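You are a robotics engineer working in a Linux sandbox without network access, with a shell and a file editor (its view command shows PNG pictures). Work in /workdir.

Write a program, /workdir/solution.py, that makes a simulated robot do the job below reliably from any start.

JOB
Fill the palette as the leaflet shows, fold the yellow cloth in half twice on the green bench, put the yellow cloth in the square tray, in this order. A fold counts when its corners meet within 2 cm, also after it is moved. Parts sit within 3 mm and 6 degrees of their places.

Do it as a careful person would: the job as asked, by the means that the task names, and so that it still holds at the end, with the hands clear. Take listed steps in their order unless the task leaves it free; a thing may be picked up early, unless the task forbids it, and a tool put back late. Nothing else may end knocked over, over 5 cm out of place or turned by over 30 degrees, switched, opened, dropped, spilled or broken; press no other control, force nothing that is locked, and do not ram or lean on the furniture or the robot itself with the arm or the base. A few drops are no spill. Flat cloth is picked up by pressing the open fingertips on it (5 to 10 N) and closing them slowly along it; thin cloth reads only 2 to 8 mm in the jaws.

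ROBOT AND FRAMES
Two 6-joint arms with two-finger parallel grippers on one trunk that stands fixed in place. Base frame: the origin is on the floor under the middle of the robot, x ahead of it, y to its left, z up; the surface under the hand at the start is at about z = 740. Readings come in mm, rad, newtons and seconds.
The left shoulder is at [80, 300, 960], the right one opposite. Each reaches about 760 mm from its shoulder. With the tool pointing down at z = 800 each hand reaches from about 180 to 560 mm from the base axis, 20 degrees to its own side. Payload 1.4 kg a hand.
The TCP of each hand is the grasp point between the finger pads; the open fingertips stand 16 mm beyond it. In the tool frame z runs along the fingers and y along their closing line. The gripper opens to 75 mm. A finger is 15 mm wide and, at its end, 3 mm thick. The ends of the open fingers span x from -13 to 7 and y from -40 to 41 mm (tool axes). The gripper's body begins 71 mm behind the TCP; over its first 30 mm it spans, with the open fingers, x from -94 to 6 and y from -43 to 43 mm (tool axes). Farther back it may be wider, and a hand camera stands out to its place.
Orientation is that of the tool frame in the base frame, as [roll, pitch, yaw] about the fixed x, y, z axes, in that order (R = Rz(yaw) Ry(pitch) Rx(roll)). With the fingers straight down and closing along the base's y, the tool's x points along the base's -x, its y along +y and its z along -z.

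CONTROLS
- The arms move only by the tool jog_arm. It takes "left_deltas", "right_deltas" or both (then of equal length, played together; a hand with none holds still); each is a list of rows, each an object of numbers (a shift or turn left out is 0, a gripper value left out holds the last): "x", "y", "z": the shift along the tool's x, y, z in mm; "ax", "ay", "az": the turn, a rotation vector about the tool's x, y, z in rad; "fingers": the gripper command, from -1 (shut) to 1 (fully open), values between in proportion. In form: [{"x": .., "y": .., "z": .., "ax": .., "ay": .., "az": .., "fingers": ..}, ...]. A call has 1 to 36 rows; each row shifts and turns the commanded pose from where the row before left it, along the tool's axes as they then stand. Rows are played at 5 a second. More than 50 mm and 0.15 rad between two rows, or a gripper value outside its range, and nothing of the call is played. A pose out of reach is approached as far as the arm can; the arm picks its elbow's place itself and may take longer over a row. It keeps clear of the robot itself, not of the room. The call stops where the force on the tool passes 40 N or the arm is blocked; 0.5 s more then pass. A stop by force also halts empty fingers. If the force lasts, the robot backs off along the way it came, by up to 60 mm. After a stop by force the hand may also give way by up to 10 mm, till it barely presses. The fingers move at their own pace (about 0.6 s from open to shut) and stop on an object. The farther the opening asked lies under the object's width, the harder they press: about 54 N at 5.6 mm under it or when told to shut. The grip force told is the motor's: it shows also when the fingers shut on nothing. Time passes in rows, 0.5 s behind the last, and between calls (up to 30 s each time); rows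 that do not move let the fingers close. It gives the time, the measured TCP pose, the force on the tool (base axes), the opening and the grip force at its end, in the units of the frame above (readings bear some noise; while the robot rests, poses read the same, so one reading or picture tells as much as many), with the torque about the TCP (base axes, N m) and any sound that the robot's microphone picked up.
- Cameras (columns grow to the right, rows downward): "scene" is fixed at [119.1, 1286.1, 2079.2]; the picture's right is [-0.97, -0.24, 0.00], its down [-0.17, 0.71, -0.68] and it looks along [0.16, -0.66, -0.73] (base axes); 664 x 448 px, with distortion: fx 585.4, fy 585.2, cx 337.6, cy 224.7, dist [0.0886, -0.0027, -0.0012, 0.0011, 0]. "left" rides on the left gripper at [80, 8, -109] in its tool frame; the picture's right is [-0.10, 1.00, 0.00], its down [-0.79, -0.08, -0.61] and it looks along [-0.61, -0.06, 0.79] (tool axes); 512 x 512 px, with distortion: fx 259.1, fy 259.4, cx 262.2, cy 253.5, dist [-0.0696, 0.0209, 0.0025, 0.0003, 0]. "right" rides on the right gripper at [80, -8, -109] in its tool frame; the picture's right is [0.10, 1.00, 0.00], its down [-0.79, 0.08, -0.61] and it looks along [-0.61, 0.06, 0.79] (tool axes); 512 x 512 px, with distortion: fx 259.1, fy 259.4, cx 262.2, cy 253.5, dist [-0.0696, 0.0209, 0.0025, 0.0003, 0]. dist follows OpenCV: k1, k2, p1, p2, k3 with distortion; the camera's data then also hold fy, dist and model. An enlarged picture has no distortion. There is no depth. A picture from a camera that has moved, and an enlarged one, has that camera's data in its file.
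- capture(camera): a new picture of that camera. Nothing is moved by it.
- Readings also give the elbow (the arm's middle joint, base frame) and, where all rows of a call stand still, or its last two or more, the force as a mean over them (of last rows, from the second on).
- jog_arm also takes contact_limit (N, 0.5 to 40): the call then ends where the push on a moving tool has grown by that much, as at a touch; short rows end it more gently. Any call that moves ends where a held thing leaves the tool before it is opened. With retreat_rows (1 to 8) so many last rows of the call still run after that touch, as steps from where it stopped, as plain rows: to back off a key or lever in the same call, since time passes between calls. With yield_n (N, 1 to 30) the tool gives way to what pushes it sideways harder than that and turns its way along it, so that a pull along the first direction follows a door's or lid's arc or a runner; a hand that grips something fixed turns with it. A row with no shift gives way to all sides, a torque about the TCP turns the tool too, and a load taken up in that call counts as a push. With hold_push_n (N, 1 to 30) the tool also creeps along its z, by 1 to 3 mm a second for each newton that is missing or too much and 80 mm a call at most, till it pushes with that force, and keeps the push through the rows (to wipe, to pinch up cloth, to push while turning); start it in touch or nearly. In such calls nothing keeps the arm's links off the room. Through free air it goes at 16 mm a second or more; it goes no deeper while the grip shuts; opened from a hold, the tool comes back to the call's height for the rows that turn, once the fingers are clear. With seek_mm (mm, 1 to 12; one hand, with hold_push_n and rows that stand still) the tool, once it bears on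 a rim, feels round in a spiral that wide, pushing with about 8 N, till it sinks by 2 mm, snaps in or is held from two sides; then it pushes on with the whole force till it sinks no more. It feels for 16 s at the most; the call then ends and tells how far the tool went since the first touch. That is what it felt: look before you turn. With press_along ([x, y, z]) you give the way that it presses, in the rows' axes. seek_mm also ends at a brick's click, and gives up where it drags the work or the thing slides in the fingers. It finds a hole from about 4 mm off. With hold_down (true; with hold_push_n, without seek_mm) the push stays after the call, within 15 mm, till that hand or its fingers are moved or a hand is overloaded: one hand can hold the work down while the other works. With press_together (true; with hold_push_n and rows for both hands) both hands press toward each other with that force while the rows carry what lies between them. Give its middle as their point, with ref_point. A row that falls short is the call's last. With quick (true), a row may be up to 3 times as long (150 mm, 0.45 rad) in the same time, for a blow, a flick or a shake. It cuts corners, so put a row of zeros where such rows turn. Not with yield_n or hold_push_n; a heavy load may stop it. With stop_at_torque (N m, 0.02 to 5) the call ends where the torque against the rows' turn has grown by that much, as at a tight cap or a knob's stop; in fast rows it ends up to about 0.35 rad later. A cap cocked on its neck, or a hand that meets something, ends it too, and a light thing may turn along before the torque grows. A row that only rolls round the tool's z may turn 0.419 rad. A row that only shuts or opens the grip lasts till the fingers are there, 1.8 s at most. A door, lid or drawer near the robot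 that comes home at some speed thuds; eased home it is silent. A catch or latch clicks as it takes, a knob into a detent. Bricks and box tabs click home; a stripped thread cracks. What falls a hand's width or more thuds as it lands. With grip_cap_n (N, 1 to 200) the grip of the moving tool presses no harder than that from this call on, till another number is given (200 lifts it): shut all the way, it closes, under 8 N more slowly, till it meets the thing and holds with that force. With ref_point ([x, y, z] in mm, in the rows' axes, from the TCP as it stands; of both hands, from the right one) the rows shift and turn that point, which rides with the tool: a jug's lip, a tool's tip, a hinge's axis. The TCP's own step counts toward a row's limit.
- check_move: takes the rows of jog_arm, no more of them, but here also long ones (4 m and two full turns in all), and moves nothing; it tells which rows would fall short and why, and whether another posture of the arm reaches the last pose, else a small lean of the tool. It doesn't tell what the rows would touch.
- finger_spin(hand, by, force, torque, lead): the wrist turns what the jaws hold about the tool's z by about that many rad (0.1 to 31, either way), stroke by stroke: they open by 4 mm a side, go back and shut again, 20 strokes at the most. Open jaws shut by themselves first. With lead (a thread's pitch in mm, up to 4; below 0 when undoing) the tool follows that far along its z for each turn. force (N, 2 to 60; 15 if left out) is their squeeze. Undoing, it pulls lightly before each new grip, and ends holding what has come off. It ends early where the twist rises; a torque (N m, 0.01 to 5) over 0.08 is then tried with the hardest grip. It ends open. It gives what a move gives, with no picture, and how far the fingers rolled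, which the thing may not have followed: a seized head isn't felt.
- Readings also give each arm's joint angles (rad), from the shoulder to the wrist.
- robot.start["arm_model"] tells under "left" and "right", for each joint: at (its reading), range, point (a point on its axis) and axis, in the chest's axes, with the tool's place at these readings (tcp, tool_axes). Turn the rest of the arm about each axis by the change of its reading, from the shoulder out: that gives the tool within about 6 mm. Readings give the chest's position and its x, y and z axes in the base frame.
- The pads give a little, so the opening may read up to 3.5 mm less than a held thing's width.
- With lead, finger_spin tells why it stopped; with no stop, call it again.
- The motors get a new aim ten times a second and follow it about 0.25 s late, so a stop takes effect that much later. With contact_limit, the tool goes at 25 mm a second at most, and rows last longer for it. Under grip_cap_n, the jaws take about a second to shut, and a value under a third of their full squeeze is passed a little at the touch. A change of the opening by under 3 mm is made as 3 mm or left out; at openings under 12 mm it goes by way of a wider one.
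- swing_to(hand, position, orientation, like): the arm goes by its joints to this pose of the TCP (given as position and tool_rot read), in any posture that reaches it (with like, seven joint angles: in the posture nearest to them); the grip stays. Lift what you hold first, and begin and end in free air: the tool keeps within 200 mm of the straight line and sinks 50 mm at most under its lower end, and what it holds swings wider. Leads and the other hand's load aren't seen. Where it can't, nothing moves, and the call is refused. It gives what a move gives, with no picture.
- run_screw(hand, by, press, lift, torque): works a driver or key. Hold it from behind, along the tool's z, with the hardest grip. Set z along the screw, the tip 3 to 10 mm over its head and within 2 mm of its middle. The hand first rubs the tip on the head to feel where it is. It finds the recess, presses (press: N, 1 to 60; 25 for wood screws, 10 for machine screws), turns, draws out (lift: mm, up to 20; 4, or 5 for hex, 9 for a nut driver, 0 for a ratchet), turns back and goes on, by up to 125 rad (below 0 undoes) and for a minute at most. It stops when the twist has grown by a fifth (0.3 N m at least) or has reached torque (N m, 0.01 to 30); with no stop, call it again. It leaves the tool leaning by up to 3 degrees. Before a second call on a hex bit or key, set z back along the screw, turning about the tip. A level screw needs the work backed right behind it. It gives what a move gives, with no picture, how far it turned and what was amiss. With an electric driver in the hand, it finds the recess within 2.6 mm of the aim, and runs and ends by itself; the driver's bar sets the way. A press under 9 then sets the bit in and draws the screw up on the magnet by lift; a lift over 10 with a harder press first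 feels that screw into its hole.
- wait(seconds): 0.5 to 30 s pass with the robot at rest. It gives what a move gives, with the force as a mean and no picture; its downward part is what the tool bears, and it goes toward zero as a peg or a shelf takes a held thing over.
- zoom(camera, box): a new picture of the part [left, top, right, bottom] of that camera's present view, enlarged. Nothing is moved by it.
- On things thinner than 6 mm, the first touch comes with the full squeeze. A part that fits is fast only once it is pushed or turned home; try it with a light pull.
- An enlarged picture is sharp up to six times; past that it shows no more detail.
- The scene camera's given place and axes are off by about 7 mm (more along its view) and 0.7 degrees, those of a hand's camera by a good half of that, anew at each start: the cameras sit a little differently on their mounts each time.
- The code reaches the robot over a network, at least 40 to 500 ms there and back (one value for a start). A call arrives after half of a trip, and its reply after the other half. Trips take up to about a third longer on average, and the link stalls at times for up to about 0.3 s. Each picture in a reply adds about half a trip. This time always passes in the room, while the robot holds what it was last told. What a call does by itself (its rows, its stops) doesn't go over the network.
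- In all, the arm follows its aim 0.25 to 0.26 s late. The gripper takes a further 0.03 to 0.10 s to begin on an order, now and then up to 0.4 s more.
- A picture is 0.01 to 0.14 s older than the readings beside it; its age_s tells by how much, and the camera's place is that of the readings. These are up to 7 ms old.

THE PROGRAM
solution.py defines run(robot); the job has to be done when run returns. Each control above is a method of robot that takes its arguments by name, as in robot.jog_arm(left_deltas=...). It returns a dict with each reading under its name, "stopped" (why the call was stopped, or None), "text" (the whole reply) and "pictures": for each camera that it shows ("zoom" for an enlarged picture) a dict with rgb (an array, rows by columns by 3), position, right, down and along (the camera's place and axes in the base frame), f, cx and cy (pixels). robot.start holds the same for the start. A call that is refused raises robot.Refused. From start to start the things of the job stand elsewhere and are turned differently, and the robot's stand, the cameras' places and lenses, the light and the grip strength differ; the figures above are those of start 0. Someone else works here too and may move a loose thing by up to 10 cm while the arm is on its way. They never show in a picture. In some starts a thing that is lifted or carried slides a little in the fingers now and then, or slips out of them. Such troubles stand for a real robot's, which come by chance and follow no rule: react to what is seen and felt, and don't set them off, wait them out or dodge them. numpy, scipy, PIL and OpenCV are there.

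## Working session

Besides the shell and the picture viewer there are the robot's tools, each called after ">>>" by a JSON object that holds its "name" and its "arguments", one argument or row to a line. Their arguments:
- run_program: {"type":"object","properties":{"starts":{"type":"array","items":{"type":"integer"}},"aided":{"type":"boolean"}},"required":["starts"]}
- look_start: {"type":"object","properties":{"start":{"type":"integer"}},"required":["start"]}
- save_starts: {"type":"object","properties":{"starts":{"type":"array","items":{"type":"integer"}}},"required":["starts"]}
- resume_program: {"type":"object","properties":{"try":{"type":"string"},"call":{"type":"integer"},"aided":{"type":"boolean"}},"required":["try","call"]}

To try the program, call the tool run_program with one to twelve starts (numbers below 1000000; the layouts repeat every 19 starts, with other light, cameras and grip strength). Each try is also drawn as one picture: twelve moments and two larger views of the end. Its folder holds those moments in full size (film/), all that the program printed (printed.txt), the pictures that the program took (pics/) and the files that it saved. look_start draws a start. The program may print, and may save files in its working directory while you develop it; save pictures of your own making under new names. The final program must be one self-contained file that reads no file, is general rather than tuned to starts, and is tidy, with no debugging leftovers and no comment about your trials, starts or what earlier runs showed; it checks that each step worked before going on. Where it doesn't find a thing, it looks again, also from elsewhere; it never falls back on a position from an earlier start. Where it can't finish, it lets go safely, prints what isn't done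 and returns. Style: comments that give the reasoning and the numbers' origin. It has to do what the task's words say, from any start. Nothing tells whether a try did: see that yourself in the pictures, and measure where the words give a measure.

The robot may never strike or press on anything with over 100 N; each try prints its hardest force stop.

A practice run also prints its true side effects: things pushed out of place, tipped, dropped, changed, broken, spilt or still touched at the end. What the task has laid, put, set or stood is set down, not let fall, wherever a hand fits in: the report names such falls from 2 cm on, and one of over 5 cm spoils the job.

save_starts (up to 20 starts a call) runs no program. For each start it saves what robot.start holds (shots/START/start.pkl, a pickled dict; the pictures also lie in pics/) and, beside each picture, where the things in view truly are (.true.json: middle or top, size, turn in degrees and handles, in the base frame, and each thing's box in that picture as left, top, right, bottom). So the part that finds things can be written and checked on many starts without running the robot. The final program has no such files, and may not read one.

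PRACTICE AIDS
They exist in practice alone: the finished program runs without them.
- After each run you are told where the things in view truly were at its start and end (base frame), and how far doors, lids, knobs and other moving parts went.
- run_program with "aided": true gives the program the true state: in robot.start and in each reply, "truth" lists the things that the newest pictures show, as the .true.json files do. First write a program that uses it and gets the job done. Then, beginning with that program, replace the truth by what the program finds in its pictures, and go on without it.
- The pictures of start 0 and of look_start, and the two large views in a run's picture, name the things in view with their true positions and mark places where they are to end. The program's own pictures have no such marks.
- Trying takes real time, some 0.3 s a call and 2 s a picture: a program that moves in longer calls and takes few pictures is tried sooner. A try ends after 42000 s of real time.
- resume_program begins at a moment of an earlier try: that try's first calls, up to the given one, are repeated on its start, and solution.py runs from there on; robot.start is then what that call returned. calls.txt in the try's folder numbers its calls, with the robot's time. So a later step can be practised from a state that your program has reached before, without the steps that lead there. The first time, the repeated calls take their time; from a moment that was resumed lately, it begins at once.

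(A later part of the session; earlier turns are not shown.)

```bash
cd /workdir; cat src/10_base.py src/35_bench.py
```

```text
import cv2
import numpy as np
from scipy import ndimage
from scipy.optimize import least_squares
from scipy.spatial.transform import Rotation

# Lengths are in mm and angles in rad. A pose is a 4 x 4 matrix in the base frame.
DEG = np.pi / 180
UP = np.array([0.0, 0.0, 1.0])
BENCH = 740.0  # height of the bench top; the calibration takes it as its datum


class GiveUp(Exception):
    """A step can't be done."""


class Disturbed(Exception):
    """A move didn't run as planned; the step has to look again and start over."""


# ------------------------------------------------------------------ geometry

def rot_x(a):
    c, s = np.cos(a), np.sin(a)
    return np.array([[1, 0, 0], [0, c, -s], [0, s, c]])


def rot_y(a):
    c, s = np.cos(a), np.sin(a)
    return np.array([[c, 0, s], [0, 1, 0], [-s, 0, c]])


def rot_z(a):
    c, s = np.cos(a), np.sin(a)
    return np.array([[c, -s, 0], [s, c, 0], [0, 0, 1]])


def rot(vector):
    return cv2.Rodrigues(np.array(vector, float))[0]


def rot_vector(R):
    return Rotation.from_matrix(R).as_rotvec()


def pose(p=(0, 0, 0), R=np.eye(3)):
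    T = np.eye(4)
    T[:3, :3], T[:3, 3] = R, p
    return T


def inverse(T):
    return pose(-T[:3, :3].T @ T[:3, 3], T[:3, :3].T)


def apply(T, points):
    return np.asarray(points, float) @ T[:3, :3].T + T[:3, 3]


def shifted(T, by):
    return pose(T[:3, 3] + by, T[:3, :3])


def norm(v):
    return np.linalg.norm(v, axis=-1)


def unit(v):
    v = np.asarray(v, float)
    return v / np.maximum(norm(v), 1e-9)[..., None]


def heading(v):
    return np.arctan2(v[1], v[0])


def level(angle):
    """The level unit vector with that heading."""
    return np.array([np.cos(angle), np.sin(angle), 0.0])


def wrap(angle):
    return (angle + np.pi) % (2 * np.pi) - np.pi


def at_height(xy, z):
    return np.array([xy[0], xy[1], z], float)


def hand_down(yaw, lean=0.0, toward=None):
    """Fingers down with the camera looking along `yaw`, then leant so that they point `toward` a heading."""
    toward = yaw if toward is None else toward
    return rot_z(toward) @ rot_y(-lean) @ rot_z(yaw - toward) @ rot_y(np.pi)


# ------------------------------------------------------------------ the arms

# Link lengths of robot.start["arm_model"], brought to zero angles. Joints: base yaw, three
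# parallel pitches, wrist yaw, roll. The left arm is the mirror image of the right one.
UPPER_ARM, FOREARM, WRIST, SHOULDER_OUT = 264.0, np.array([-60.0, 0, 245.0]), 74.0, 20.0
WRIST_TO_TCP = np.array([44.0, 0, 166.3])
# The joints' ranges. The arm is straight at an elbow angle of 0.24 rad; near that it jitters and may flip.
JOINT_LOW = np.array([-2.5, -1.53, 0.45, -1.53, -1.53, -2.05])
JOINT_HIGH = np.array([2.5, 2.05, 3.05, 1.53, 1.53, 2.05])
ROW_MM, ROW_RAD, CALL_ROWS = 45.0, 0.135, 36  # just inside the limits of jog_arm
ROW_JOINT = 0.16  # what a joint follows in one row without falling behind
JAW = 75.0
# What the calibration expects of an arm (see Arm.set_errors), and the spread about it.
USUAL_ERRORS = np.r_[np.zeros(6), np.array([0.3, 0.1, 0.9]) * DEG, np.zeros(9)]
ERROR_SPREAD = np.r_[np.array([0.7, 0.6, 0.6, 2.0, 2.0, 3.0, 0.3, 0.3, 0.3]) * DEG,
                     np.full(3, 4.0), np.full(3, 0.4 * DEG), np.full(3, 4.0)]


def hand_points(opening):
    """Outermost points of a hand (tool axes): four of the fingertips, then finger roots, camera and wrist motors."""
    tip, root = opening / 2 + 2.5, max(43, opening / 2 + 30)
    return np.array([[x, side * y, z] for x, y, z in
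                     [(6, tip, 16), (-4, tip, 16), (10, root, -68), (-94, root, -68), (98, 22, -95), (98, 22, -130),
                      (-95, 45, -170), (5, 45, -170), (-95, 45, -280), (5, 45, -280)] for side in (-1, 1)], float)


class Arm:
    """Kinematics of one arm, and the map between the poses that are read and the true ones."""

    def __init__(self, name, start):
        self.name = name
        self.side = 1 if name == "left" else -1
        self.base = np.array([60.0, 300.0 * self.side, 960.0])
        self.update(start)
        self.aim = self.read                # the commanded pose, in the terms of the readings
        self.opening = self.width           # the commanded opening
        self.given_mount = inverse(self.read) @ camera_pose(start["pictures"][name])
        self.white_balance = np.ones(3, np.float32)
        self.set_errors(USUAL_ERRORS)
        self.lens = View(start["pictures"][name], self)

    def update(self, reply):
        turn = Rotation.from_euler("xyz", reply[self.name + "_tool_rot"]).as_matrix()
        self.read = pose(reply[self.name + "_position"], turn)
        self.width = reply[self.name + "_gripper_width"]
        self.force = np.array(reply[self.name + "_ft_force"])

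    def set_errors(self, errors):
        """Six joint zero errors, three sags, the camera's shift and turn, and the TCP's error amid its work space."""
        self.errors = errors
        middle = self.joints(pose(self.base + [330, 0, -160], hand_down(0)))
        self.offset = errors[15:18] + (self.forward(middle) - self.forward(middle + self.bend(middle)))[:3, 3]
        self.mount = pose(self.given_mount[:3, 3] + errors[9:12], rot(errors[12:15]) @ self.given_mount[:3, :3])

    def bend(self, q):
        """How far the links stand from their motors: a zero error, and a sag that grows with the lever."""
        upper, fore, hand = np.sin(q[1]), np.sin(q[1] + q[2] - 0.24), np.sin(q[1] + q[2] + q[3])
        levers = [0, upper + 0.6 * fore + 0.2 * hand - 0.8, fore + 0.3 * hand - 0.9, hand, 0, 0]
        return self.errors[:6] + np.r_[0, self.errors[6:9], 0, 0] * levers

    def forward(self, q):
        pitch = np.cumsum(q[1:4])
        wrist = (rot_y(pitch[0]) @ UP * UPPER_ARM + rot_y(pitch[1]) @ FOREARM
                 + rot_y(pitch[2]) @ UP * WRIST + [SHOULDER_OUT, 0, 0])
        R = rot_z(q[0]) @ rot_y(pitch[2]) @ rot_x(q[4]) @ rot_z(q[5])
        return pose(self.base + rot_z(q[0]) @ wrist + R @ WRIST_TO_TCP, R)

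    def joints(self, T):
        """The elbow-up joint angles of a pose; too far away, they are those of the straight arm."""
        wrist = T[:3, 3] - T[:3, :3] @ WRIST_TO_TCP - self.base
        yaw = heading(wrist)
        M = rot_z(-yaw) @ T[:3, :3]
        pitch = np.arctan2(M[0, 2], M[2, 2]) % (2 * np.pi)
        out = norm(wrist[:2]) - SHOULDER_OUT - WRIST * np.sin(pitch)
        up = wrist[2] - WRIST * np.cos(pitch)
        fore = norm(FOREARM)
        bow = np.arccos(np.clip((out ** 2 + up ** 2 - UPPER_ARM ** 2 - fore ** 2) / (2 * UPPER_ARM * fore), -1, 1))
        shoulder = np.arctan2(out, up) - np.arctan2(fore * np.sin(bow), UPPER_ARM + fore * np.cos(bow))
        elbow = bow + np.arctan2(-FOREARM[0], FOREARM[2])
        return np.array([yaw, shoulder, elbow, pitch - shoulder - elbow,
                         -np.arcsin(np.clip(M[1, 2], -1, 1)), np.arctan2(M[1, 0], M[1, 1])])

    def true_of(self, read):
        q = self.joints(read)
        return shifted(self.forward(q + self.bend(q)), self.offset)

    def motors_for(self, T):
        q = self.joints(shifted(T, -self.offset))
        return q - self.bend(q - self.bend(q))

    def read_of(self, T):
        return self.forward(self.motors_for(T))

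    def slack(self, T):
        """How far (rad) the nearest joint is from its end at a true pose; below 0 it is out of reach."""
        q = self.joints(shifted(T, -self.offset))
        both = np.array([q, q - self.bend(q)])  # the links have their stops, the motors their ranges
        # Near the straight arm, the elbow turns about three times as fast as the other joints.
        return min((both - JOINT_LOW).min(), (JOINT_HIGH - both).min(), (q[2] - JOINT_LOW[2]) / 3)

    def within_reach(self, T):
        """A waypoint in free air, or the nearest that the joints allow."""
        if self.slack(T) > 0.02:
            return T
        q = np.clip(self.joints(shifted(T, -self.offset)), JOINT_LOW + 0.12, JOINT_HIGH - 0.12)
        return shifted(self.forward(q), self.offset)

    @property
    def pose(self):
        return self.true_of(self.read)

    @property
    def goal(self):
        """The true pose that the present command stands for."""
        return self.true_of(self.aim)

    def between(self, start, q_end, share):
        """A straight line for the TCP, with the turn of a move by joints, which never winds the wrist up."""
        q_start = self.joints(start)
        by_joints = self.forward(q_start + share * (q_end - q_start))
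        straight = pose((1 - share) * start[:3, 3] + share * self.forward(q_end)[:3, 3], by_joints[:3, :3])
        for part in np.linspace(1, 0, 11):
            T = shifted(by_joints, part * (straight[:3, 3] - by_joints[:3, 3]))
            q = self.joints(T)
            if np.all(q > JOINT_LOW) and np.all(q < JOINT_HIGH):
                break
        return T


class Rig:
    """The robot: moves in true poses, and pictures with true camera poses."""

    def __init__(self, robot):
        self.robot = robot
        self.left, self.right = Arm("left", robot.start), Arm("right", robot.start)
        self.arms = (self.left, self.right)
        self.moved = False

    def other(self, arm):
        return self.right if arm is self.left else self.left

    def take(self, reply):
        for arm in self.arms:
            arm.update(reply)
        return reply

    def wait(self, seconds=0.5):
        self.take(self.robot.wait(seconds=seconds))

    def rest(self):
        """Waits till the hands stand still. Once they were seen to swing, one calm reading may be chance."""
        needed = int(self.moved)
        for _ in range(12):
            if needed == 0:
                break
            before = [arm.read for arm in self.arms]
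            self.wait()
            gone = max(norm(arm.read[:3, 3] - T[:3, 3]) for arm, T in zip(self.arms, before))
            needed = needed - 1 if gone < 0.5 else 1 + (gone > 1.5)
        self.moved = False

    def send(self, rows, **options):
        """Plays rows ({arm: list}); gives why they were stopped, or None."""
        self.moved = True
        for first in range(0, len(next(iter(rows.values()))), CALL_ROWS):
            deltas = {arm.name + "_deltas": part[first:first + CALL_ROWS] for arm, part in rows.items()}
            reply = self.take(self.robot.jog_arm(**deltas, **options))
            if reply["stopped"] or "out of reach" in reply["text"]:
                return reply["stopped"] or "the hand fell short"
        return None

    def play(self, paths, step=ROW_MM, opening=None, loaded=False, **options):
        """Moves the arms together through true poses ({arm: [poses]}), `step` mm a row at most.

        `loaded` tells that the hands are meant to end held back by something.
        """
        aims = {arm: [arm.aim] for arm in paths}
        for ends in zip(*paths.values()):
            if any(arm.slack(T) < 0 for arm, T in zip(paths, ends)):
                raise Disturbed("a pose is out of reach")
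            goals = [arm.motors_for(T) for arm, T in zip(paths, ends)]
            count = 1
            while True:
                legs = [[aims[arm][-1]] + [arm.between(aims[arm][-1], q, (i + 1) / count) for i in range(count)]
                        for arm, q in zip(paths, goals)]
                steps = [inverse(a) @ b for leg in legs for a, b in zip(leg, leg[1:])]
                turns = [np.abs(np.diff([arm.joints(T) for T in leg], axis=0)).max() for arm, leg in zip(paths, legs)]
                excess = max(max(norm(d[:3, 3]) / step, norm(rot_vector(d[:3, :3])) / ROW_RAD) for d in steps)
                excess = max(excess, min(max(turns) / ROW_JOINT, 30 / count)) / (3 if options.get("quick") else 1)
                if excess <= 1:
                    break
                count = int(np.ceil(count * excess))
            for arm, leg in zip(paths, legs):
                aims[arm] += leg[1:]
        rows = {}
        for arm, chain in aims.items():
            if opening is not None:
                arm.opening = opening
            steps = [inverse(a) @ b for a, b in zip(chain, chain[1:])]
            rows[arm] = [row(d[:3, 3], rot_vector(d[:3, :3]), arm.opening) for d in steps]
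        stopped = self.send(rows, **options)
        for arm, chain in aims.items():
            # The robot doesn't tell its command, and shifts it at stops and after pressing. In free
            # air the tool rests within 5 mm of it, so the readings draw the belief back.
            miss = inverse(chain[-1]) @ arm.read
            share = 1.0 if stopped else 0.0 if loaded else 1.0 if norm(miss[:3, 3]) > 7 else 0.4
            arm.aim = chain[-1] @ pose(share * miss[:3, 3], rot(share * rot_vector(miss[:3, :3])))
        return stopped

    def move_both(self, paths, **options):
        stopped = self.play(paths, **options)
        if stopped:
            raise Disturbed(stopped)

    def move(self, arm, *path, **options):
        self.move_both({arm: list(path)}, **options)

    def settle(self, goals, within=1.5, tries=4):
        """Takes out what the joints' friction leaves between the hands and their poses ({arm: pose})."""
        for _ in range(tries):
            off = {arm: [T] for arm, T in goals.items() if norm(T[:3, 3] - arm.pose[:3, 3]) > within}
            if not off:
                return
            for arm in off:
                arm.aim = arm.read
            self.move_both(off)

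    def fingers(self, arms, opening, rows=1, **options):
        """Brings the jaws to an opening, evenly over so many rows."""
        steps = {arm: [{"fingers": finger_command(w)} for w in np.linspace(arm.opening, opening, rows + 1)[1:]] for arm in arms}
        for arm in arms:
            arm.opening = opening
        return self.send(steps, **options)

    def look(self, arm, point=None, span=None):
        """A picture of a hand's camera; with a point, enlarged so that it is `span` mm wide there."""
        self.rest()  # a picture is older than the pose that comes with it
        if point is None:
            picture = self.robot.capture(camera=arm.name)["pictures"][arm.name]
        else:
            local = apply(inverse(arm.pose @ arm.mount), point)
            half = np.clip(span / 2 * arm.lens.focal[0] / norm(local), 43, 255)
            middle = np.clip(arm.lens.pixels(local), half, 512 - half)
            box = [int(v) for v in (*(middle - half), *(middle + half))]
            picture = self.robot.zoom(camera=arm.name, box=box)["pictures"]["zoom"]
        arm.read = camera_pose(picture) @ inverse(arm.given_mount)
        return View(picture, arm)


def finger_command(opening):
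    return float(np.clip(2 * opening / JAW - 1, -1, 1))


def row(shift, turn, opening):
    return dict(zip(("x", "y", "z", "ax", "ay", "az", "fingers"), map(float, [*shift, *turn, finger_command(opening)])))


def camera_pose(picture):
    axes = np.column_stack([picture["right"], picture["down"], picture["along"]])
    return pose(picture["position"], Rotation.from_matrix(axes).as_matrix())


# ------------------------------------------------------------------ the bench

# Under white light the bench has a hue of 85 to 110 degrees and a saturation near 0.18; board
# and tray have 30 to 35 and 0.4 to 0.55, the cloth 37 to 50 (60 in a glare) and 0.6 or more.
TIPS = np.array([1.0, 0.0, 16.0])  # the middle of the fingertips' ends, in tool axes


def hue_and_saturation(colour):
    hsv = cv2.cvtColor(np.asarray(colour, np.float32).reshape(-1, 1, 3), cv2.COLOR_RGB2HSV).reshape(np.shape(colour))
    return hsv[..., 0], hsv[..., 1]


def materials(view):
    """Masks of the bench's green, of wood and of the cloth's yellow."""
    hue, saturation = hue_and_saturation(blur(view.colour, 0.7))
    clear = view.clear_of_hand()
    green = (hue > 62) & (hue < 135) & (saturation > 0.085) & (saturation < 0.32)
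    yellow = (hue < 64) & (saturation > np.interp(hue, [33, 38, 50], [1.0, 0.55, 0.38]))
    wood = (hue > 27) & (hue < 42) & (saturation > 0.25) & (saturation < 0.66) & ~yellow
    return green & clear, wood & clear, yellow & clear


def depth_inside(mask, cell):
    """How far (mm) each cell of a mask lies from its edge."""
    return cv2.distanceTransform(mask.astype(np.uint8), cv2.DIST_L2, cv2.DIST_MASK_PRECISE) * cell


def largest_part(mask):
    labels, count = ndimage.label(mask)
    return labels == np.bincount(labels.ravel(), minlength=2)[1:].argmax() + 1


def on_tips(point, R):
    """The TCP pose that puts the fingertips at a point."""
    return pose(point - R @ TIPS, R)


def tips_of(T):
    return apply(T, TIPS)


class Bench:
    """Maps of the bench, from pictures that both hands take from high above it."""

    grid = Grid((100, -600), (860, 760), 3.0)

    def __init__(self, views, palette):
        self.views, grid = views, self.grid
        votes = np.zeros((5,) + grid.shape)
        for view in views:
            green, wood, yellow = materials(view)
            # At half a pan's height, a cell is free air if bench or board shows behind it.
            for index, (mask, height) in enumerate([(green, 0), (wood, 9), (yellow, 5), (green | wood, 14), (view.clear_of_hand(), 14)]):
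                votes[index] += view.from_above(mask, grid, BENCH + height)
        green, self.wood, yellow, free = votes[:4] > 0.5 * np.maximum(votes[4], 1)
        self.bare = ndimage.binary_opening(votes[0] > 0.5, iterations=2)
        self.cloth = largest_part(ndimage.binary_opening(yellow, iterations=2))
        self.to_cloth = depth_inside(~self.cloth, grid.cell)
        points = grid.points(PALETTE_TOP)
        local = apply(inverse(palette), points)
        self.palette = within(local[..., 0], local[..., 1], np.add(PALETTE_HALF, 4))
        x, y = points[..., 0], points[..., 1]
        self.near = np.percentile(np.where(green, x, np.inf).min(1)[green.any(1)], 30)
        self.right_end = np.percentile(np.where(green, y, np.inf).min(0)[green.any(0)], 30)
        # All else that stands there is either large, as the leaflet and the shelves are, or may be a pan.
        standing = ~free & ~self.palette & (self.to_cloth > 6)
        solid = depth_inside(depth_inside(~standing, grid.cell) < 7, grid.cell) > 40
        self.large = depth_inside(~solid, grid.cell) < 36
        self.small = standing & ~self.large & (x > self.near)
        self.far = ndimage.minimum_filter1d(np.where(self.large & (x > 450), x, x.max()).min(1), 11)

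    def has_room(self, points):
        """Whether points are clear of what stands at the back; the leaflet leans back by 0.73 mm a mm."""
        far = np.interp(points[:, 1], self.grid.low[1] + np.arange(len(self.far)) * self.grid.cell, self.far)
        return np.all(points[:, 0] < far + 0.6 * (points[:, 2] - BENCH))

    def allows(self, arm, T, floor=BENCH + 30, margin=0.05, opening=JAW):
        """Whether the arm reaches T, with the hand's body above `floor` and all of the hand in free room."""
        body = apply(T, hand_points(opening)[4:])
        return body[:, 2].min() > floor and hand_is_clear(arm, T, BENCH - 25, margin, opening) and self.has_room(body)


def survey(rig, palette):
    """Looks over the whole bench with both hands, near to far, and parks them."""
    views = []
    rig.move_both({arm: [above(arm)] for arm in rig.arms}, opening=JAW)
    for x, z, lean in ((250, 1020, 0.0), (380, 1000, 0.15), (460, 1020, 0.42)):
        rig.move_both({arm: [pose([x, y, z], hand_down(0, lean))] for arm, y in zip(rig.arms, (330, -180))})
        views += [rig.look(arm) for arm in rig.arms]
    rig.move(rig.right, parked(rig.right))
    return Bench(views, palette)


def above(arm, height=BENCH + 130, T=None):
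    """A pose, or the present one, raised till the fingertips are at a height; far out it also draws back."""
    low = arm.goal if T is None else T
    T = shifted(low, UP * max(0, height - tips_of(low)[2]))
    while arm.slack(T) < 0.02 and norm(T[:2, 3] - arm.base[:2]) > 300:
        T = shifted(T, -5 * level(heading(T[:3, 3] - arm.base)))
    return T if arm.slack(T) >= 0 else arm.within_reach(low)


def draw_back(rig):
    """Raises both hands, and takes those that are near the middle out toward their own sides."""
    rig.move_both({arm: [above(arm, BENCH + 100)] for arm in rig.arms})
    rig.move_both({arm: [above(arm, BENCH + 130, shifted(arm.goal, [0, arm.side * max(0, 200 - arm.side * arm.goal[1, 3]), 0]))] for arm in rig.arms})


def hover(rig, bench, arm, point, distance, turn=0.0):
    """Brings a hand's camera to look at a point from as steeply above as it gets; tells whether it could."""
    outward = heading(point - arm.base)
    for lean in np.arange(0, 0.9, 0.08):
        for yaw in (turn, turn + 0.9, turn - 0.9, 1.7, -1.7):
            T = camera_on(arm, hand_down(outward + yaw, lean, outward), point, distance, (0, -0.55))
            if tips_of(T)[2] > BENCH + 70 and bench.allows(arm, T, BENCH + 90, 0.08):
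                rig.move(arm, above(arm, min(tips_of(T)[2], BENCH + 100)), T)
                return True
    return False


def leaning(arm, tips, yaw, margin=0.08):
    """The fingertips at a point, the hand turned to `yaw` and leant outward no more than the reach needs."""
    for lean in np.arange(0, 1.5, 0.05):
        T = on_tips(tips, hand_down(yaw, lean, heading(tips - arm.base)))
        if arm.slack(T) > margin:
            return T
    raise Disturbed("a point is out of reach")


def yaw_of(T):
    return heading(np.cross(T[:3, 1], UP))


def stances(bench, arm, tips, across):
    """The poses with the fingertips on a point and the jaws closing along a heading, each with its cost."""
    for yaw in (across - np.pi / 2, across + np.pi / 2):
        for lean in np.arange(-0.49, 0.71, 0.07):
            T = on_tips(tips, hand_down(yaw, lean))
            if bench.allows(arm, T, BENCH + 25, 0.07) and arm.slack(shifted(T, UP * 35)) > 0.02:
                yield abs(lean) + 0.2 * abs(arm.joints(T)[5]), T


def stance(bench, arm, tips, across):
    return min(stances(bench, arm, tips, across), key=lambda each: each[0], default=(0, None))[1]


def eased(arm, T):
    """A stance, leant about its closing line till the arm has room to press and to lift there."""
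    for lean in sorted(np.arange(-6, 7) * 0.05, key=abs):
        leant = on_tips(tips_of(T), T[:3, :3] @ rot_y(lean))
        if min(arm.slack(shifted(leant, UP * up)) for up in (-5, 25)) > 0.04:
            return leant
    raise Disturbed("a point is out of reach")


def pitched(T, way, angle):
    """A pose turned about its fingertips, so that the hand leans toward a level direction."""
    return on_tips(tips_of(T), rot(np.cross(UP, way) * angle) @ T[:3, :3])


def tilt_for(step, opening):
    """The tilt at which one fingertip stands `step` mm lower than the other; by 0.17 rad the cloth is caught."""
    return min(np.arctan2(step, opening + 3), 0.17)


def pinch(rig, arm, T, opening, force, way=None, step=0.0):
    """Presses the open fingertips on cloth from close above, and shuts them slowly along it.

    A level hand takes only the top layer. To take all layers at a rim that is `step` mm thick, the
    outer finger is kept that much lower, on the bench, and ploughs `way` toward the inner one.
    """
    way = level(heading(T[:3, 1])) if way is None else way
    T = pitched(T, -way, tilt_for(step, opening))
    rig.move(arm, shifted(T, UP * 10), step=20, opening=opening)
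    rig.settle({arm: shifted(T, UP * 10)}, 1.5, 3)
    rig.play({arm: [shifted(T, -UP * 2)]}, step=6)
    down, forward, axis = np.array([-UP, way * (step > 0), np.cross(way, UP)]) @ T[:3, :3]

    def press(widths, turns):
        rows = [row(forward * go / 2, axis * turn, width) for width, turn, go in zip(widths, turns, -np.diff(widths, prepend=widths[0]))]
        return rig.send({arm: rows}, hold_push_n=force, press_along=down.tolist(), ref_point=TIPS.tolist())

    press([opening] * 7, [0] * 7)  # the soft joints take two seconds to build up the push, and tilt the hand as they do
    for _ in range(3):
        widths = [opening, *np.linspace(opening, 0, int(opening / 4) + 1), 0]  # the jaws mangle steps under 3 mm
        tilt = np.arcsin(arm.pose[2, 1] * np.sign(arm.pose[:3, 1] @ way))
        stopped = press(widths, np.diff([tilt] + [tilt_for(step, width) for width in widths]))
        # The robot takes a ridge that shifts in the jaws for a thing that it has lost, and stops.
        if "left the tool" not in (stopped or ""):
            break
        opening = arm.width
    arm.opening, arm.aim = 0, arm.read


def draw_cloth_aside(rig, bench, height):
    """Takes the cloth where it is widest, and draws it to a bare place away from the pans."""
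    grid, points = bench.grid, bench.grid.points(BENCH)
    middle = points[np.unravel_index(depth_inside(bench.cloth, grid.cell).argmax(), grid.shape)]
    taken = depth_inside(bench.bare | (bench.to_cloth < 12), grid.cell) < 12
    # A hidden pan most likely lies under the cloth's side that is toward the palette.
    cost = 2.0 * taken + (bench.to_cloth < 35) * np.clip(0.3 + (points[..., 1] - middle[1]) / 100, 0, 1.5)
    moves = []
    for by in (length * level(angle) for length in (70, 100, 130) for angle in np.arange(0, 2 * np.pi, 0.25)):
        for arm in rig.arms:
            if norm((middle + by - arm.base)[:2]) < 540 and 270 < (middle + by)[0] < 510:
                moves.append((grid.sample(cost, points[bench.cloth] + by).mean() + norm(middle - arm.base) / 5000, arm, by))
    _, arm, by = min(moves, key=lambda move: move[0], default=(0, None, None))
    T = arm and stance(bench, arm, middle, heading(cv2.PCACompute(points[bench.cloth], None)[1][0]) + np.pi / 2)
    if T is None:
        raise Disturbed("the hand can't get at the cloth")
    note('aside', arm.name, middle, by)
    rig.move(rig.other(arm), above(rig.other(arm)), parked(rig.other(arm)))
    rig.move(arm, above(arm), above(arm, BENCH + 90, T), opening=55)
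    pinch(rig, arm, T, 55, 5.0)
    rig.play({arm: [leaning(arm, middle + share * by + UP * z, yaw_of(T)) for share, z in ((0, height), (1, height), (1, 12))]}, step=25)
    rig.fingers([arm], 55)
    rig.move(arm, above(arm), parked(arm))
```

```bash
cd /workdir; cat src/60_clothsee.py exp/common.py exp/e22.py exp/res.py exp/dev.py; cat mk.sh dry.sh
```

```text
# ------------------------------------------------------------------ seeing the cloth

SIDE = 308.0           # of the square cloth, measured on pictures of it spread out
CLOTH_TOP = BENCH + 1.5


class Tip:
    """A point of the cloth's outline in one picture, as it would lie if it were flat on the bench."""

    def __init__(self, view, one, other):
        """`one` and `other` are the outline's points on its two sides, from the tip outward."""
        lines = []
        for side in (one[3:], other[3:]):
            middle = side.mean(0)
            along = np.linalg.svd(side - middle)[2][0]
            lines.append((middle, along * np.sign(along @ (side[-1] - side[0]))))
        (a, self.first), (b, self.second) = lines
        meet = a + self.first * np.linalg.lstsq(np.column_stack([self.first, -self.second]), b - a, rcond=None)[0][0]
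        self.blunt = norm(meet - one[0])
        self.bent = max(np.std(np.cross(side - middle, along)[:, 2]) for side, (middle, along) in zip((one[3:], other[3:]), lines))
        self.point = meet if self.blunt < 3 else one[0]
        self.inward = unit(self.first + self.second)
        self.angle = np.arccos(np.clip(self.first @ self.second, -1, 1))
        self.view = view
        # A real corner that lies flat is square, straight to 0.25 mm and sharp to 1.5 mm; the end of a fold is rounder.
        self.doubt = (abs(self.angle - np.pi / 2) / (35 * DEG) + max(0, self.bent - 0.25) / 0.5 + max(0, self.blunt - 1.5) / 1.5)


def tips_in(view, reach=22):
    """The pointed parts of the cloth's outline, each judged by `reach` mm on both sides."""
    yellow = cv2.morphologyEx(materials(view)[2].astype(np.uint8), cv2.MORPH_OPEN, np.ones((2, 2), np.uint8))
    clear = cv2.erode(view.clear_of_hand().astype(np.uint8), np.ones((5, 5), np.uint8), borderValue=0)
    tips = []
    for contour in cv2.findContours(yellow, cv2.RETR_EXTERNAL, cv2.CHAIN_APPROX_NONE)[0]:
        if cv2.contourArea(contour) < 1000:
            continue
        pixels = ndimage.gaussian_filter1d(contour[:, 0].astype(float), 1.0, axis=0, mode="wrap")
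        points = view.on_plane(pixels, CLOTH_TOP)
        run = np.r_[0, np.cumsum(norm(np.diff(points, axis=0)))]
        steps = np.arange(0, run[-1], 1.0)
        free = np.interp(steps, run, sample(clear, pixels)) > 0.99
        points = np.column_stack([np.interp(steps, run, column) for column in points.T])
        sense = np.sign(np.cross(points, np.roll(points, -1, axis=0))[:, 2].sum())
        turn = 0
        for span in (reach // 3, reach):
            back, ahead = points - np.roll(points, span, axis=0), np.roll(points, -span, axis=0) - points
            turn = turn + sense * np.arctan2(np.cross(back, ahead)[:, 2], (back * ahead).sum(1)) / 2
        peaks = (turn == ndimage.maximum_filter1d(turn, reach, mode="wrap")) & (turn > 45 * DEG)
        for index in np.flatnonzero(peaks & ndimage.minimum_filter1d(free, reach + 1, mode="wrap")):
            sides = [(index + way * np.arange(reach)) % len(points) for way in (-1, 1)]
            tips.append(Tip(view, *(points[side[free[side]]] for side in sides)))
    return tips


def crossing(sightings):
    """Where the rays (view, point on the bench) meet, and by how much they miss that place."""
    across = [np.eye(3) - np.outer(ray, ray) for ray in (unit(point - view.pose[:3, 3]) for view, point in sightings)]
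    points = [point for _, point in sightings]
    lowest = 0.003 * np.outer(UP, UP)  # a lone ray ends on the bench
    meet = np.linalg.solve(sum(across) + lowest, sum(A @ point for A, point in zip(across, points)) + lowest @ points[0])
    return meet, max(norm(A @ (meet - point)) for A, point in zip(across, points))


class Corner:
    """Where the rays to some tips meet, and how doubtful it is that a real corner lies flat there."""

    def __init__(self, tips):
        self.point, self.miss = crossing([(tip.view, tip.point) for tip in tips])
        self.height = self.point[2] - CLOTH_TOP
        self.inward = unit(sum(tip.inward for tip in tips))
        lone = len({tip.view.arm for tip in tips}) == 1
        self.doubt = np.median([tip.doubt for tip in tips]) + max(0, self.height - 6) / 15 + 0.7 * lone
        self.point[2] = BENCH


class End:
    """A place to take the cloth by: a `flat` corner, or else something pointed. Its merit tells how likely a corner is in it."""

    def __init__(self, point, inward, merit, flat=False, height=0.0):
        self.point, self.inward, self.merit, self.flat, self.height = point, inward, merit, flat, max(height, 0)


class Cloth:
    """The cloth as pictures from several places show it."""

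    grid = Grid((100, -600), (800, 600), 2.0)

    def __init__(self, views):
        grid = self.grid
        yellow, other = np.zeros((2,) + grid.shape)
        for view in views:
            mask = ndimage.binary_fill_holes(materials(view)[2])
            yellow += view.from_above(mask, grid, CLOTH_TOP)
            other += view.from_above(view.clear_of_hand(4) & ~mask, grid, CLOTH_TOP)
        self.mask = ndimage.binary_fill_holes(largest_part(ndimage.binary_opening(yellow > other + 0.4, iterations=2)))
        self.points = grid.points(BENCH)[self.mask]
        self.area = len(self.points) * grid.cell ** 2
        if self.area < 4000:
            raise Disturbed("the cloth is nowhere to be seen")
        self.middle = self.points.mean(0)
        self.whole = (yellow + other)[ndimage.binary_dilation(self.mask, iterations=2)].min() > 0.3
        to_cloth = depth_inside(~self.mask, grid.cell)
        tips = sorted((tip for view in views for tip in tips_in(view) if grid.sample(to_cloth, tip.point[None])[0] < 25), key=lambda tip: tip.doubt)
        self.corners = []
        while tips:
            same = [tips.pop(0)]
            for tip in sorted(tips, key=lambda tip: norm(tip.point - same[0].point)):
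                joined = Corner(same + [tip])
                if all(tip.view is not each.view for each in same) and tip.inward @ same[0].inward > 0.6 and joined.miss < 5 and -12 < joined.height < 50:
                    same.append(tip)
                    tips.remove(tip)
            if all(norm(Corner(same).point - corner.point) > 12 for corner in self.corners):
                self.corners.append(Corner(same))

    def frame(self):
        """The corners of the smallest rectangle round the cloth: near right, far right, far left, near left."""
        box = np.array([at_height(xy, BENCH) for xy in cv2.boxPoints(cv2.minAreaRect(self.points[:, :2].astype(np.float32)))])
        return np.array(sorted(box, key=lambda corner: heading(corner - box.mean(0))))

    def lies_as(self, length, width):
        """Whether the outline fills a rectangle of about that size; the round of a fold adds some millimetres."""
        frame = self.frame()
        sides = np.sort(norm(frame[:2] - frame[1:3]))
        return np.abs(sides - [width + 5, length + 5]).max() < 25 and self.area > 0.8 * sides.prod()

    def corner_near(self, point, within):
        return min((corner for corner in self.corners if norm(corner.point - point) < within), key=lambda corner: corner.doubt, default=None)

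    def ends(self):
        """Flat corners, the narrow lobes that the corners of a heap roll up into, and what else is pointed."""
        grid, places, ends = self.grid, self.grid.points(BENCH), []
        # A disc of 30 mm radius that is moved about in the outline gets within 13 mm of a square corner.
        core = depth_inside(self.mask, grid.cell) > 30
        beyond = (depth_inside(~core, grid.cell) - 30) * self.mask
        labels, count = ndimage.label(beyond > 4)
        for cell in ndimage.maximum_position(beyond, labels, range(1, count + 1)):
            if beyond[cell] > 15 and core.any():
                point = places[cell]
                last = places[(labels == labels[cell]) & (beyond > beyond[cell] - 15)].mean(0)
                inward = unit(min(places[core], key=lambda place: norm(place - last)) - last)
                ends.append(End(last + inward * ((point - last) @ inward), inward, min(beyond[cell], 45) / 30))
        for corner in self.corners:
            wedge = corner.point + 55 * np.array([level(heading(corner.inward) + turn) for turn in (-0.5, 0, 0.5)])
            flat = corner.doubt < 2 and grid.sample(self.mask, wedge).min() > 0.5
            merit = np.interp(corner.doubt, [0.6, 2, 6], [1.5, 0.6, 0.2]) if flat else np.interp(corner.doubt, [2, 6], [0.5, 0.2])
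            rivals = [end for end in ends if norm(end.point - corner.point) < 35]
            if all(end.merit < merit for end in rivals):
                ends = [end for end in ends if end not in rivals] + [End(corner.point, corner.inward, merit, flat, corner.height)]
        return ends


def see_cloth(rig, middle):
    """Both hands look down on the cloth, on its near part and on its far part."""
    draw_back(rig)
    for _ in range(3):
        views = []
        for x in np.clip(middle[0] + np.array([-105, 10]), [255, 300], [400, 470]):
            places = {arm: np.array([x, np.clip(middle[1], -130, 130) + arm.side * 150, 1000]) for arm in rig.arms}
            rig.move_both({arm: [leaning(arm, place, 0.0)] for arm, place in places.items()}, opening=JAW)
            views += [rig.look(arm, middle, 470) for arm in rig.arms]
        cloth = Cloth(views)
        if cloth.whole and norm(cloth.middle - middle) < 110:
            break
        middle = cloth.middle
    return cloth


def yellow_near(view, point, reach):
    """The places level with a point, and within a reach of it, at which a picture shows the nearest piece of cloth."""
    grid, z = Grid(point - reach, point + reach, 0.6), max(point[2], CLOTH_TOP)
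    places = grid.points(z)
    distance = norm(places - point)
    yellow = ndimage.binary_opening(view.from_above(materials(view)[2], grid, z) > 0.5, iterations=2) & (distance < reach)
    labels, _ = ndimage.label(yellow)
    return places[yellow & (labels == labels.flat[np.where(yellow, distance, np.inf).argmin()])]


def outermost(view, point, outward, reach, band=np.inf):
    """The cloth's last point along a direction, near a point and within a band about the line through it; or None."""
    places = yellow_near(view, point, reach)
    places = places[abs((places - point) @ np.cross(UP, outward)) < band]
    if len(places) < 50:
        return None
    along = places @ outward
    last = places[along > along.max() - 0.7].mean(0)
    return last if norm(last - point) < reach - 4 else None
def dev_clear(F):
    "carries pans that lie in the cloth's place onto the palette"
    rig=F.rig; a=rig.left; k=0
    for n,t in list(TRUTH.items()):
        if 'paint' not in n or t['centre'][1]>F.place[1]+SIDE/2+32 or F.bench.grid.sample(F.bench.to_cloth,np.array([t['centre']]))[0]<1 or t['centre'][1]>F.palette[1,3]-112 and t['centre'][1]>F.place[1]+SIDE/2+20: continue
        p=np.array(t['centre'],float); T=stance(F.bench,a,at_height(p,max(744,t['foot_top_z'][1]-12)),t['yaw']*DEG)
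        if T is None: continue
        rig.move(a,above(a,BENCH+70),above(a,BENCH+70,T),shifted(T,UP*25),opening=42); rig.play({a:[T]},step=15); rig.fingers([a],0)
        rig.play({a:[above(a,BENCH+70),leaning(a,apply(F.palette,[-60+45*(k%3),25-50*(k//3),0])*[1,1,0]+UP*(BENCH+70),0),leaning(a,apply(F.palette,[-60+45*(k%3),25-50*(k//3),0])*[1,1,0]+UP*(BENCH+24),0)]}); rig.fingers([a],45); k+=1
    rig.move(a,above(a)); note('cleared',k)
def stack(): 
    C=own(); return at_height(C.mean(0),BENCH)
def views(F,arm,p):
    rig=F.rig
    for yaw,lean in ((0.3,0.0),(-1.3,0.35)):
        T=camera_on(arm,hand_down(yaw,lean),p,190,(0,-0.35)); T=above(arm,BENCH+60,T)
        if F.bench.allows(arm,T,BENCH+40,0.04): rig.move(arm,T,opening=JAW); rig.look(arm,p,150)
IDX=[]
_report=report
def report(tag):
    C=own()
    if tag=='  back':
        o=np.argsort(C[:,2]); h,t=sorted(o[:2],key=lambda i:-C[i,1]),sorted(o[2:],key=lambda i:-C[i,1]); IDX[:]=[h[0],t[0],t[1],h[1]]
    if not IDX or TAG[0].startswith('round'): return _report(tag)
    C=C[IDX]; t=TRUTH['yellow cloth']; D=sorted(norm(C[i]-C[j]) for i in range(4) for j in range(i)); I=lambda v:np.round(v).astype(int).tolist()
    if D[-1]>200: note(tag,'L1',I(C[0]),'2-1',I(C[1]-C[0]),'| L4',I(C[3]),'3-4',I(C[2]-C[3]),'d',I([norm(C[1]-C[0]),norm(C[2]-C[3])]),'top',t['top_z'],'log',len(LOG))
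    else: note(tag,'L1',I(C[0]),'2',I(C[1]-C[0]),'3',I(C[2]-C[0]),'4',I(C[3]-C[0]),'max',I(D[-1]),'top',t['top_z'],'log',len(LOG))
    return D
def spread_and_fold(F,mid):
    rig=F.rig
    for rnd in range(3):
        TAG[0]='round%d'%rnd
        try:
            see(F,mid); near=F.near_edge(); note('NEAR',near is not None)
            for k,(holds,way) in enumerate([(near,-1)]*bool(near)+F.pairs()[:8]):
                grips=F.grips_for(holds)
                if grips: break
            note('PAIR',k,way,[(bool(h.end.flat),round(float(h.end.merit),1),int(norm(own()-h.end.point).argmin()),round(norm(own()-h.end.point).min())) for h in holds.values()])
            F.take(grips,holds); mid=F.place
            clean=way<0 and all(h.end.flat and a.width<ONE_LAYER for a,h in holds.items())
            half=F.hang(F.hem if clean else F.place[0]-100*way)
            if clean and half>120:
                TAG[0]='fold1'
                if F.fold_once(half): return rnd
                return
            F.lay_out(half,way)
        except Disturbed as e:
            note('TROUBLE',e,[(f.name,f.lineno) for f in traceback.extract_tb(e.__traceback__)][1:]); F.put_down(); mid=F.cloth.middle
ORDER=[0,2,6,9,19,26,25,28,38,44,47,7]; N=ORDER.index(START) if START in ORDER else int(os.environ.get('N',0))
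DEV_H=[10,15][N%2]; DEV_FLAP=30; DEV_PAT=100; DEV_NEARER=[0,-5,4][N%3]
DEV_ORDER=1; DEV_ALONG=[32,46][N//2%2]; DEV_BITE=40; DEV_H2=26; DEV_SHORT=3; DEV_W2=30
DEV_SLANT=[0,-0.45,0,-0.75][N%4]; DEV_STEP=[2,3.2][N//4%2]
def DEV_BOTH(arm):
    if arm.name=='right': return True
    C=own()[IDX]; ok=C[3,2]>BENCH+7 and C[2,2]>BENCH+7; report('  raised %s w %.1f'%(ok,arm.width)); RIG[0].look(arm,tips_of(arm.pose),160); TRIES[0]+=1
    return ok or TRIES[0]>=3 or 'Fake' in str(type(RIG[0].robot.r))
RIG=[None]; TRIES=[0]
def DEV_PINCH2(rig,arm,T,opening,force,way,step):
    RIG[0]=rig
    if arm.name=='right': return pinch(rig,arm,T,opening,force,way,step)
    step=DEV_STEP; T=pitched(T,-way,tilt_for(step,opening)); T0_=T
    rig.move(arm,shifted(T,UP*16),step=20,opening=opening); rig.settle({arm:shifted(T,UP*16)},1.5,3); rig.play({arm:[shifted(T,UP*2)]},step=6)
    down,axis=np.array([-UP,np.cross(way,UP)])@T[:3,:3]
    def press(widths,turns): return rig.send({arm:[row(np.zeros(3),axis*t,w) for w,t in zip(widths,turns)]},hold_push_n=force,press_along=down.tolist(),ref_point=TIPS.tolist())
    tilt=lambda:np.arcsin(arm.pose[2,1]*np.sign(arm.pose[:3,1]@way))
    def rep(tag):
        report('    %s slid %s tilt %.1f w %.1f F %s'%(tag,tips_of(arm.pose)-tips_of(T0_),tilt()/DEG,arm.width,arm.force)); rig.moved=False; rig.look(arm,tips_of(arm.pose),130)
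    press([opening]*8,[0]*8); rep('pressed'); w=opening
    for to in (25,13,0):
        widths=[w,*np.linspace(w,to,int((w-to)/4)+1),to]
        press(widths,np.diff([tilt()]+[tilt_for(step,v) for v in widths])); w=to; rep('shut')
    arm.opening,arm.aim=0,arm.read
def press_at(F,p,opening,close,way,force=6):
    rig=F.rig; a=rig.left; T=eased(a,on_tips(at_height(p,BENCH+4),hand_down(heading(way)-np.pi/2)))
    rig.move(a,above(a,BENCH+60),above(a,BENCH+60,T),above(a,BENCH+30,T),opening=opening); rig.settle({a:above(a,BENCH+30,T)},1.5,2)
    rig.play({a:[shifted(T,UP*3)]},step=8); down=(-UP@T[:3,:3]).tolist()
    rig.send({a:[row([0,0,0],[0,0,0],opening)]*6},hold_push_n=force,press_along=down); report('  pressed'); rig.moved=False; rig.look(a,p,130)
    if close:
        W=np.linspace(opening,opening-close,int(close/4)+1)
        rig.send({a:[row([0,0,0],[0,0,0],w) for w in [*W,W[-1]]]},hold_push_n=force,press_along=down); a.opening=W[-1]; report('  closed %.0f slid %s'%(close,tips_of(a.pose)-tips_of(T))); rig.moved=False; rig.look(a,p,130)
    a.aim=a.read; rig.move(a,above(a,BENCH+45,a.pose),step=15)
def main(rig,pal):
    LIMIT[:]=[rig.robot.time+520,3,time.time()-T0+3300]; F=Folder(rig,pal); L,R=rig.arms
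    TAG[0]='room'; F.make_room(); mid=F.bench.grid.points(BENCH)[F.bench.cloth].mean(0); dev_clear(F)
    rnd=spread_and_fold(F,mid)
    if rnd is None: print('not flat'); return
    TAG[0]='check1'
    for a in rig.arms: rig.look(a,at_height(tips_of(a.pose),BENCH),200)
    c=see(F,at_height([F.hem+80,F.place[1]],BENCH)); D=report('FOLD1'); print('rounds',rnd,'H',DEV_H,DEV_NEARER,'fold1',np.round(D[:2]),'call',rig.robot.calls,round(time.time()-T0))
    if D[1]>60: return
    f=c.frame(); way=unit(f[2]+f[3]-f[0]-f[1]); far=np.cross(way,UP)
    TAG[0]='fold2'; low=F.fold_again(); TAG[0]='stack'; rig.move(R,above(R),parked(R)); views(F,L,low)
    D=report('FOLD2'); print('fold2',DEV_ALONG,DEV_SLANT,DEV_STEP,TRIES,np.round(D),'call',rig.robot.calls,round(time.time()-T0))
    if D[-1]>70: return
    TAG[0]='fix'; C=own()[IDX]
    if C[:,2].max()>BENCH+13:
        press_at(F,C[3]-way*22+far*22,14,0,way); print('pat',np.round(report('PAT'))); C=own()[IDX]
    short=(C[:3]@way).max()-C[3]@way
    if short>8:
        press_at(F,C[3]+way*(min(short/2,6)-22)+far*28,42,min(1.5*short,30),way); print('terrace',round(short),np.round(report('TERRACE')))
    views(F,L,low)
    TAG[0]='square'; c=see(F,low+[75,-75,0]); note('  square',c.lies_as(SIDE/2,SIDE/2))
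    TAG[0]='tray'; F.put_in_tray()
    rig.move(R,above(R)); hover(rig,F.bench,R,F.tray[:3,3],330); rig.look(R,F.tray[:3,3],300); print('tray',np.round(report('TRAY')),'call',rig.robot.calls)
def restore(rig,pal,run,call):
    "a Folder as it stood behind the first fold of an earlier run; looked at once, then cached"
    import re
    global survey; f=f'/workdir/cal/res_{run}_{START}_{call}.pkl'; F=Folder(rig,pal); FAKE='Fake' in str(type(rig.robot.r))
    def mk(l):
        a=getattr(rig,l['cam']); r,w=a.read,a.width; a.read=l['read']; a.width=l['width']; v=View(l['pic'],a); a.read,a.width=r,w; return v
    if not os.path.exists(f):
        start={a:a.pose for a in rig.arms}; survey(rig,pal); see_cloth(rig,np.array([365,20,BENCH])); pickle.dump(LOG[:6]+LOG[-4:],open(f,'wb')); LOG.clear()
    L=pickle.load(open(f,'rb')); TRUTH.update(L[-1]['truth']); sv=survey
    B=Bench([mk(l) for l in L[:6]],pal); survey=lambda *a:B; F.make_room(); survey=sv
    F.cloth=Cloth([mk(l) for l in L[-4:]])
    txt=open(f'/workdir/runs/{run}_start{START}/notes.txt').read(); m=re.findall(r'FOLD1 L1 (\[.*?\]) 2-1 (\[.*?\]) \| L4 (\[.*?\]) 3-4 (\[.*?\])',txt)[0]
    a,b,c,d=[np.array(eval(x),float) for x in m]; C=own(); IDX[:]=[int(norm(C-p).argmin()) for p in (a,a+b,c+d,c)]
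    return F


# ---- dev helpers
import pickle,time,os,traceback
np.set_printoptions(precision=1,suppress=True,linewidth=200)
LOG=[]; TAG=['']; TRUTH={}; LIMIT=[900,3,3000]; TROUBLES=[0]; T0=time.time()
class Spy:
    def __init__(s,robot): s.r=robot; s.start=robot.start; s.Refused=robot.Refused; s.time=robot.start.get('time',0); s.note(robot.start); s.last=robot.start
    def note(s,r):
        for t in r.get('truth') or []:
            if 'centre' in t: TRUTH[t['name']]=t
        s.time=r.get('time',s.time); s.last=r
        if 'time' in r: s.reading=r
    def __getattr__(s,n):
        f=getattr(s.r,n)
        def g(**k):
            s.calls=s.__dict__.get('calls',0)+1
            if s.time-s.start.get('time',0)>LIMIT[0] or time.time()-T0>LIMIT[2]: raise KeyboardInterrupt('watchdog time')
            if TROUBLES[0]>LIMIT[1]: raise KeyboardInterrupt('watchdog troubles')
            r=f(**k); s.note(r)
            if 'time' in r and 'yellow cloth' in TRUTH: print(s.calls,TAG[0],r['time'],r['left_position'],r['right_position'],r['left_gripper_width'],r['right_gripper_width'],r['left_ft_force'][2],r['right_ft_force'][2],TRUTH['yellow cloth']['own_corners'],file=open('trace.txt','a'))
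            odd=[x for x in r if len(x)>22 and 'joint' not in x and 'times' not in x]
            if odd or r.get('stopped'): note('  call',s.calls,n,r.get('stopped'),[(x,r[x]) for x in odd])
            return r
        return g
_look=Rig.look
def look(self,arm,*a):
    v=_look(self,arm,*a)
    LOG.append(dict(cam=arm.name,tag=TAG[0],pic=dict(rgb=v.rgb,f=v.focal[0],fy=v.focal[1],cx=v.centre[0],cy=v.centre[1],dist=v.dist),read=v.read,width=v.width,errors=arm.errors.copy(),given=arm.given_mount,wb=arm.white_balance,
        truth={k:dict(t) for k,t in TRUTH.items()},time=self.robot.time,call=self.robot.__dict__.get('calls',0),poses={a.name:a.pose for a in self.arms},widths={a.name:a.width for a in self.arms}))
    v.index=len(LOG)-1
    return v
Rig.look=look
def save(**k): pickle.dump(LOG,open('log.pkl','wb')); pickle.dump(k,open('state.pkl','wb'))
def true_pose(name):
    t=TRUTH[name]; return pose(t['centre'],rot_z(t['yaw']*DEG))
START=int(os.path.basename(os.getcwd()).split('start')[-1].split('_')[0]) if 'start' in os.path.basename(os.getcwd()) else -1
def setup(robot,fresh=False):
    "rig with the calibration cached for this start"
    robot=Spy(robot); f=f'/workdir/cal/{START}.pkl'
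    if os.path.exists(f) and not fresh:
        c=pickle.load(open(f,'rb'))
        if 'left' not in robot.start.get('pictures',{}) or 'right' not in robot.start['pictures']:
            robot.start=dict(robot.wait(seconds=.5)); robot.start['pictures']={n:dict(p,rgb=np.zeros((512,512,3),'u1')) for n,p in c['pics'].items()}
        rig=Rig(robot)
        for a in rig.arms: a.given_mount=c[a.name]['given']; a.set_errors(c[a.name]['errors']); a.white_balance=c[a.name]['wb']
        return rig,c['pal']
    rig=Rig(robot); TAG[0]='cal'; pal=calibrate(rig)
    pics={n:{k:v for k,v in robot.start['pictures'][n].items() if k!='rgb'} for n in ('left','right')}
    c={a.name:dict(given=a.given_mount,errors=a.errors,wb=a.white_balance) for a in rig.arms}|dict(pal=pal,pics=pics)
    pickle.dump(c,open('cal.pkl','wb'))
    try: pickle.dump(c,open(f,'wb'))
    except Exception as e: print('cannot cache',e)
    return rig,pal
def scene(rig,box=None,tag=None):
    p=(rig.robot.capture(camera='scene')['pictures']['scene'] if box is None else rig.robot.zoom(camera='scene',box=box)['pictures']['zoom'])
    LOG.append(dict(cam='scene',tag=tag or TAG[0],pic=p,truth={k:dict(t) for k,t in TRUTH.items()},time=rig.robot.time,call=rig.robot.calls))
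def scene_at(rig,p,size=500,tag=None):
    c=rig.robot.start['pictures'].get('scene') or pickle.load(open(f'/workdir/shots/{START}/start.pkl','rb'))['pictures']['scene']
    q=apply(inverse(camera_pose(c)),p); u=q[:2]/q[2]*c['f']+[c['cx'],c['cy']]; h=size/2/q[2]*c['f']
    u=np.clip(u,h,[664-h,448-h]); scene(rig,[int(u[0]-h),int(u[1]-h),int(u[0]+h),int(u[1]+h)],tag)
def own(): return np.array(TRUTH['yellow cloth']['own_corners'])
def run(robot):
    t0=time.time(); rig=None
    try:
        rig,pal=setup(robot); main(rig,pal)
    except (Exception,KeyboardInterrupt) as e:
        tb=traceback.extract_tb(e.__traceback__); print('EXC',repr(e)[:150],[(f.name,f.lineno) for f in tb][1:])
    finally:
        save(**STATE); print('real',round(time.time()-t0),rig and rig.robot.time)
STATE={}
def note(*a):
    TROUBLES[0]+=str(a[0]).startswith('TROUBLE'); print(*a,file=open('notes.txt','a'))
def pan_errs(pans):
    o=[]
    for p in pans:
        tn=min([k for k in TRUTH if 'paint' in k],key=lambda k:norm(p.middle-TRUTH[k]['centre'])); u=TRUTH[tn]
        o.append(f"{p.hue}/{tn.split()[0]} {p.middle-u['centre']} {np.arccos(p.pose[2,2])/DEG:.0f}/{u['tilt']} {p.shade:.2f}")
    return o
#!/bin/sh
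# dev build: sources + dev helpers + experiment
cd /workdir; cat src/[1-8]*.py exp/dev.py exp/cl.py "$@" > solution.py; python3 exp/names.py solution.py
#!/bin/sh
# dry run of a resumed experiment, then the real build
cd /workdir; ./mk.sh exp/common.py exp/res.py $1 >/dev/null; python3 exp/t6.py ${2:-25} | sed 's/np.float64//g' | cut -c1-150
```

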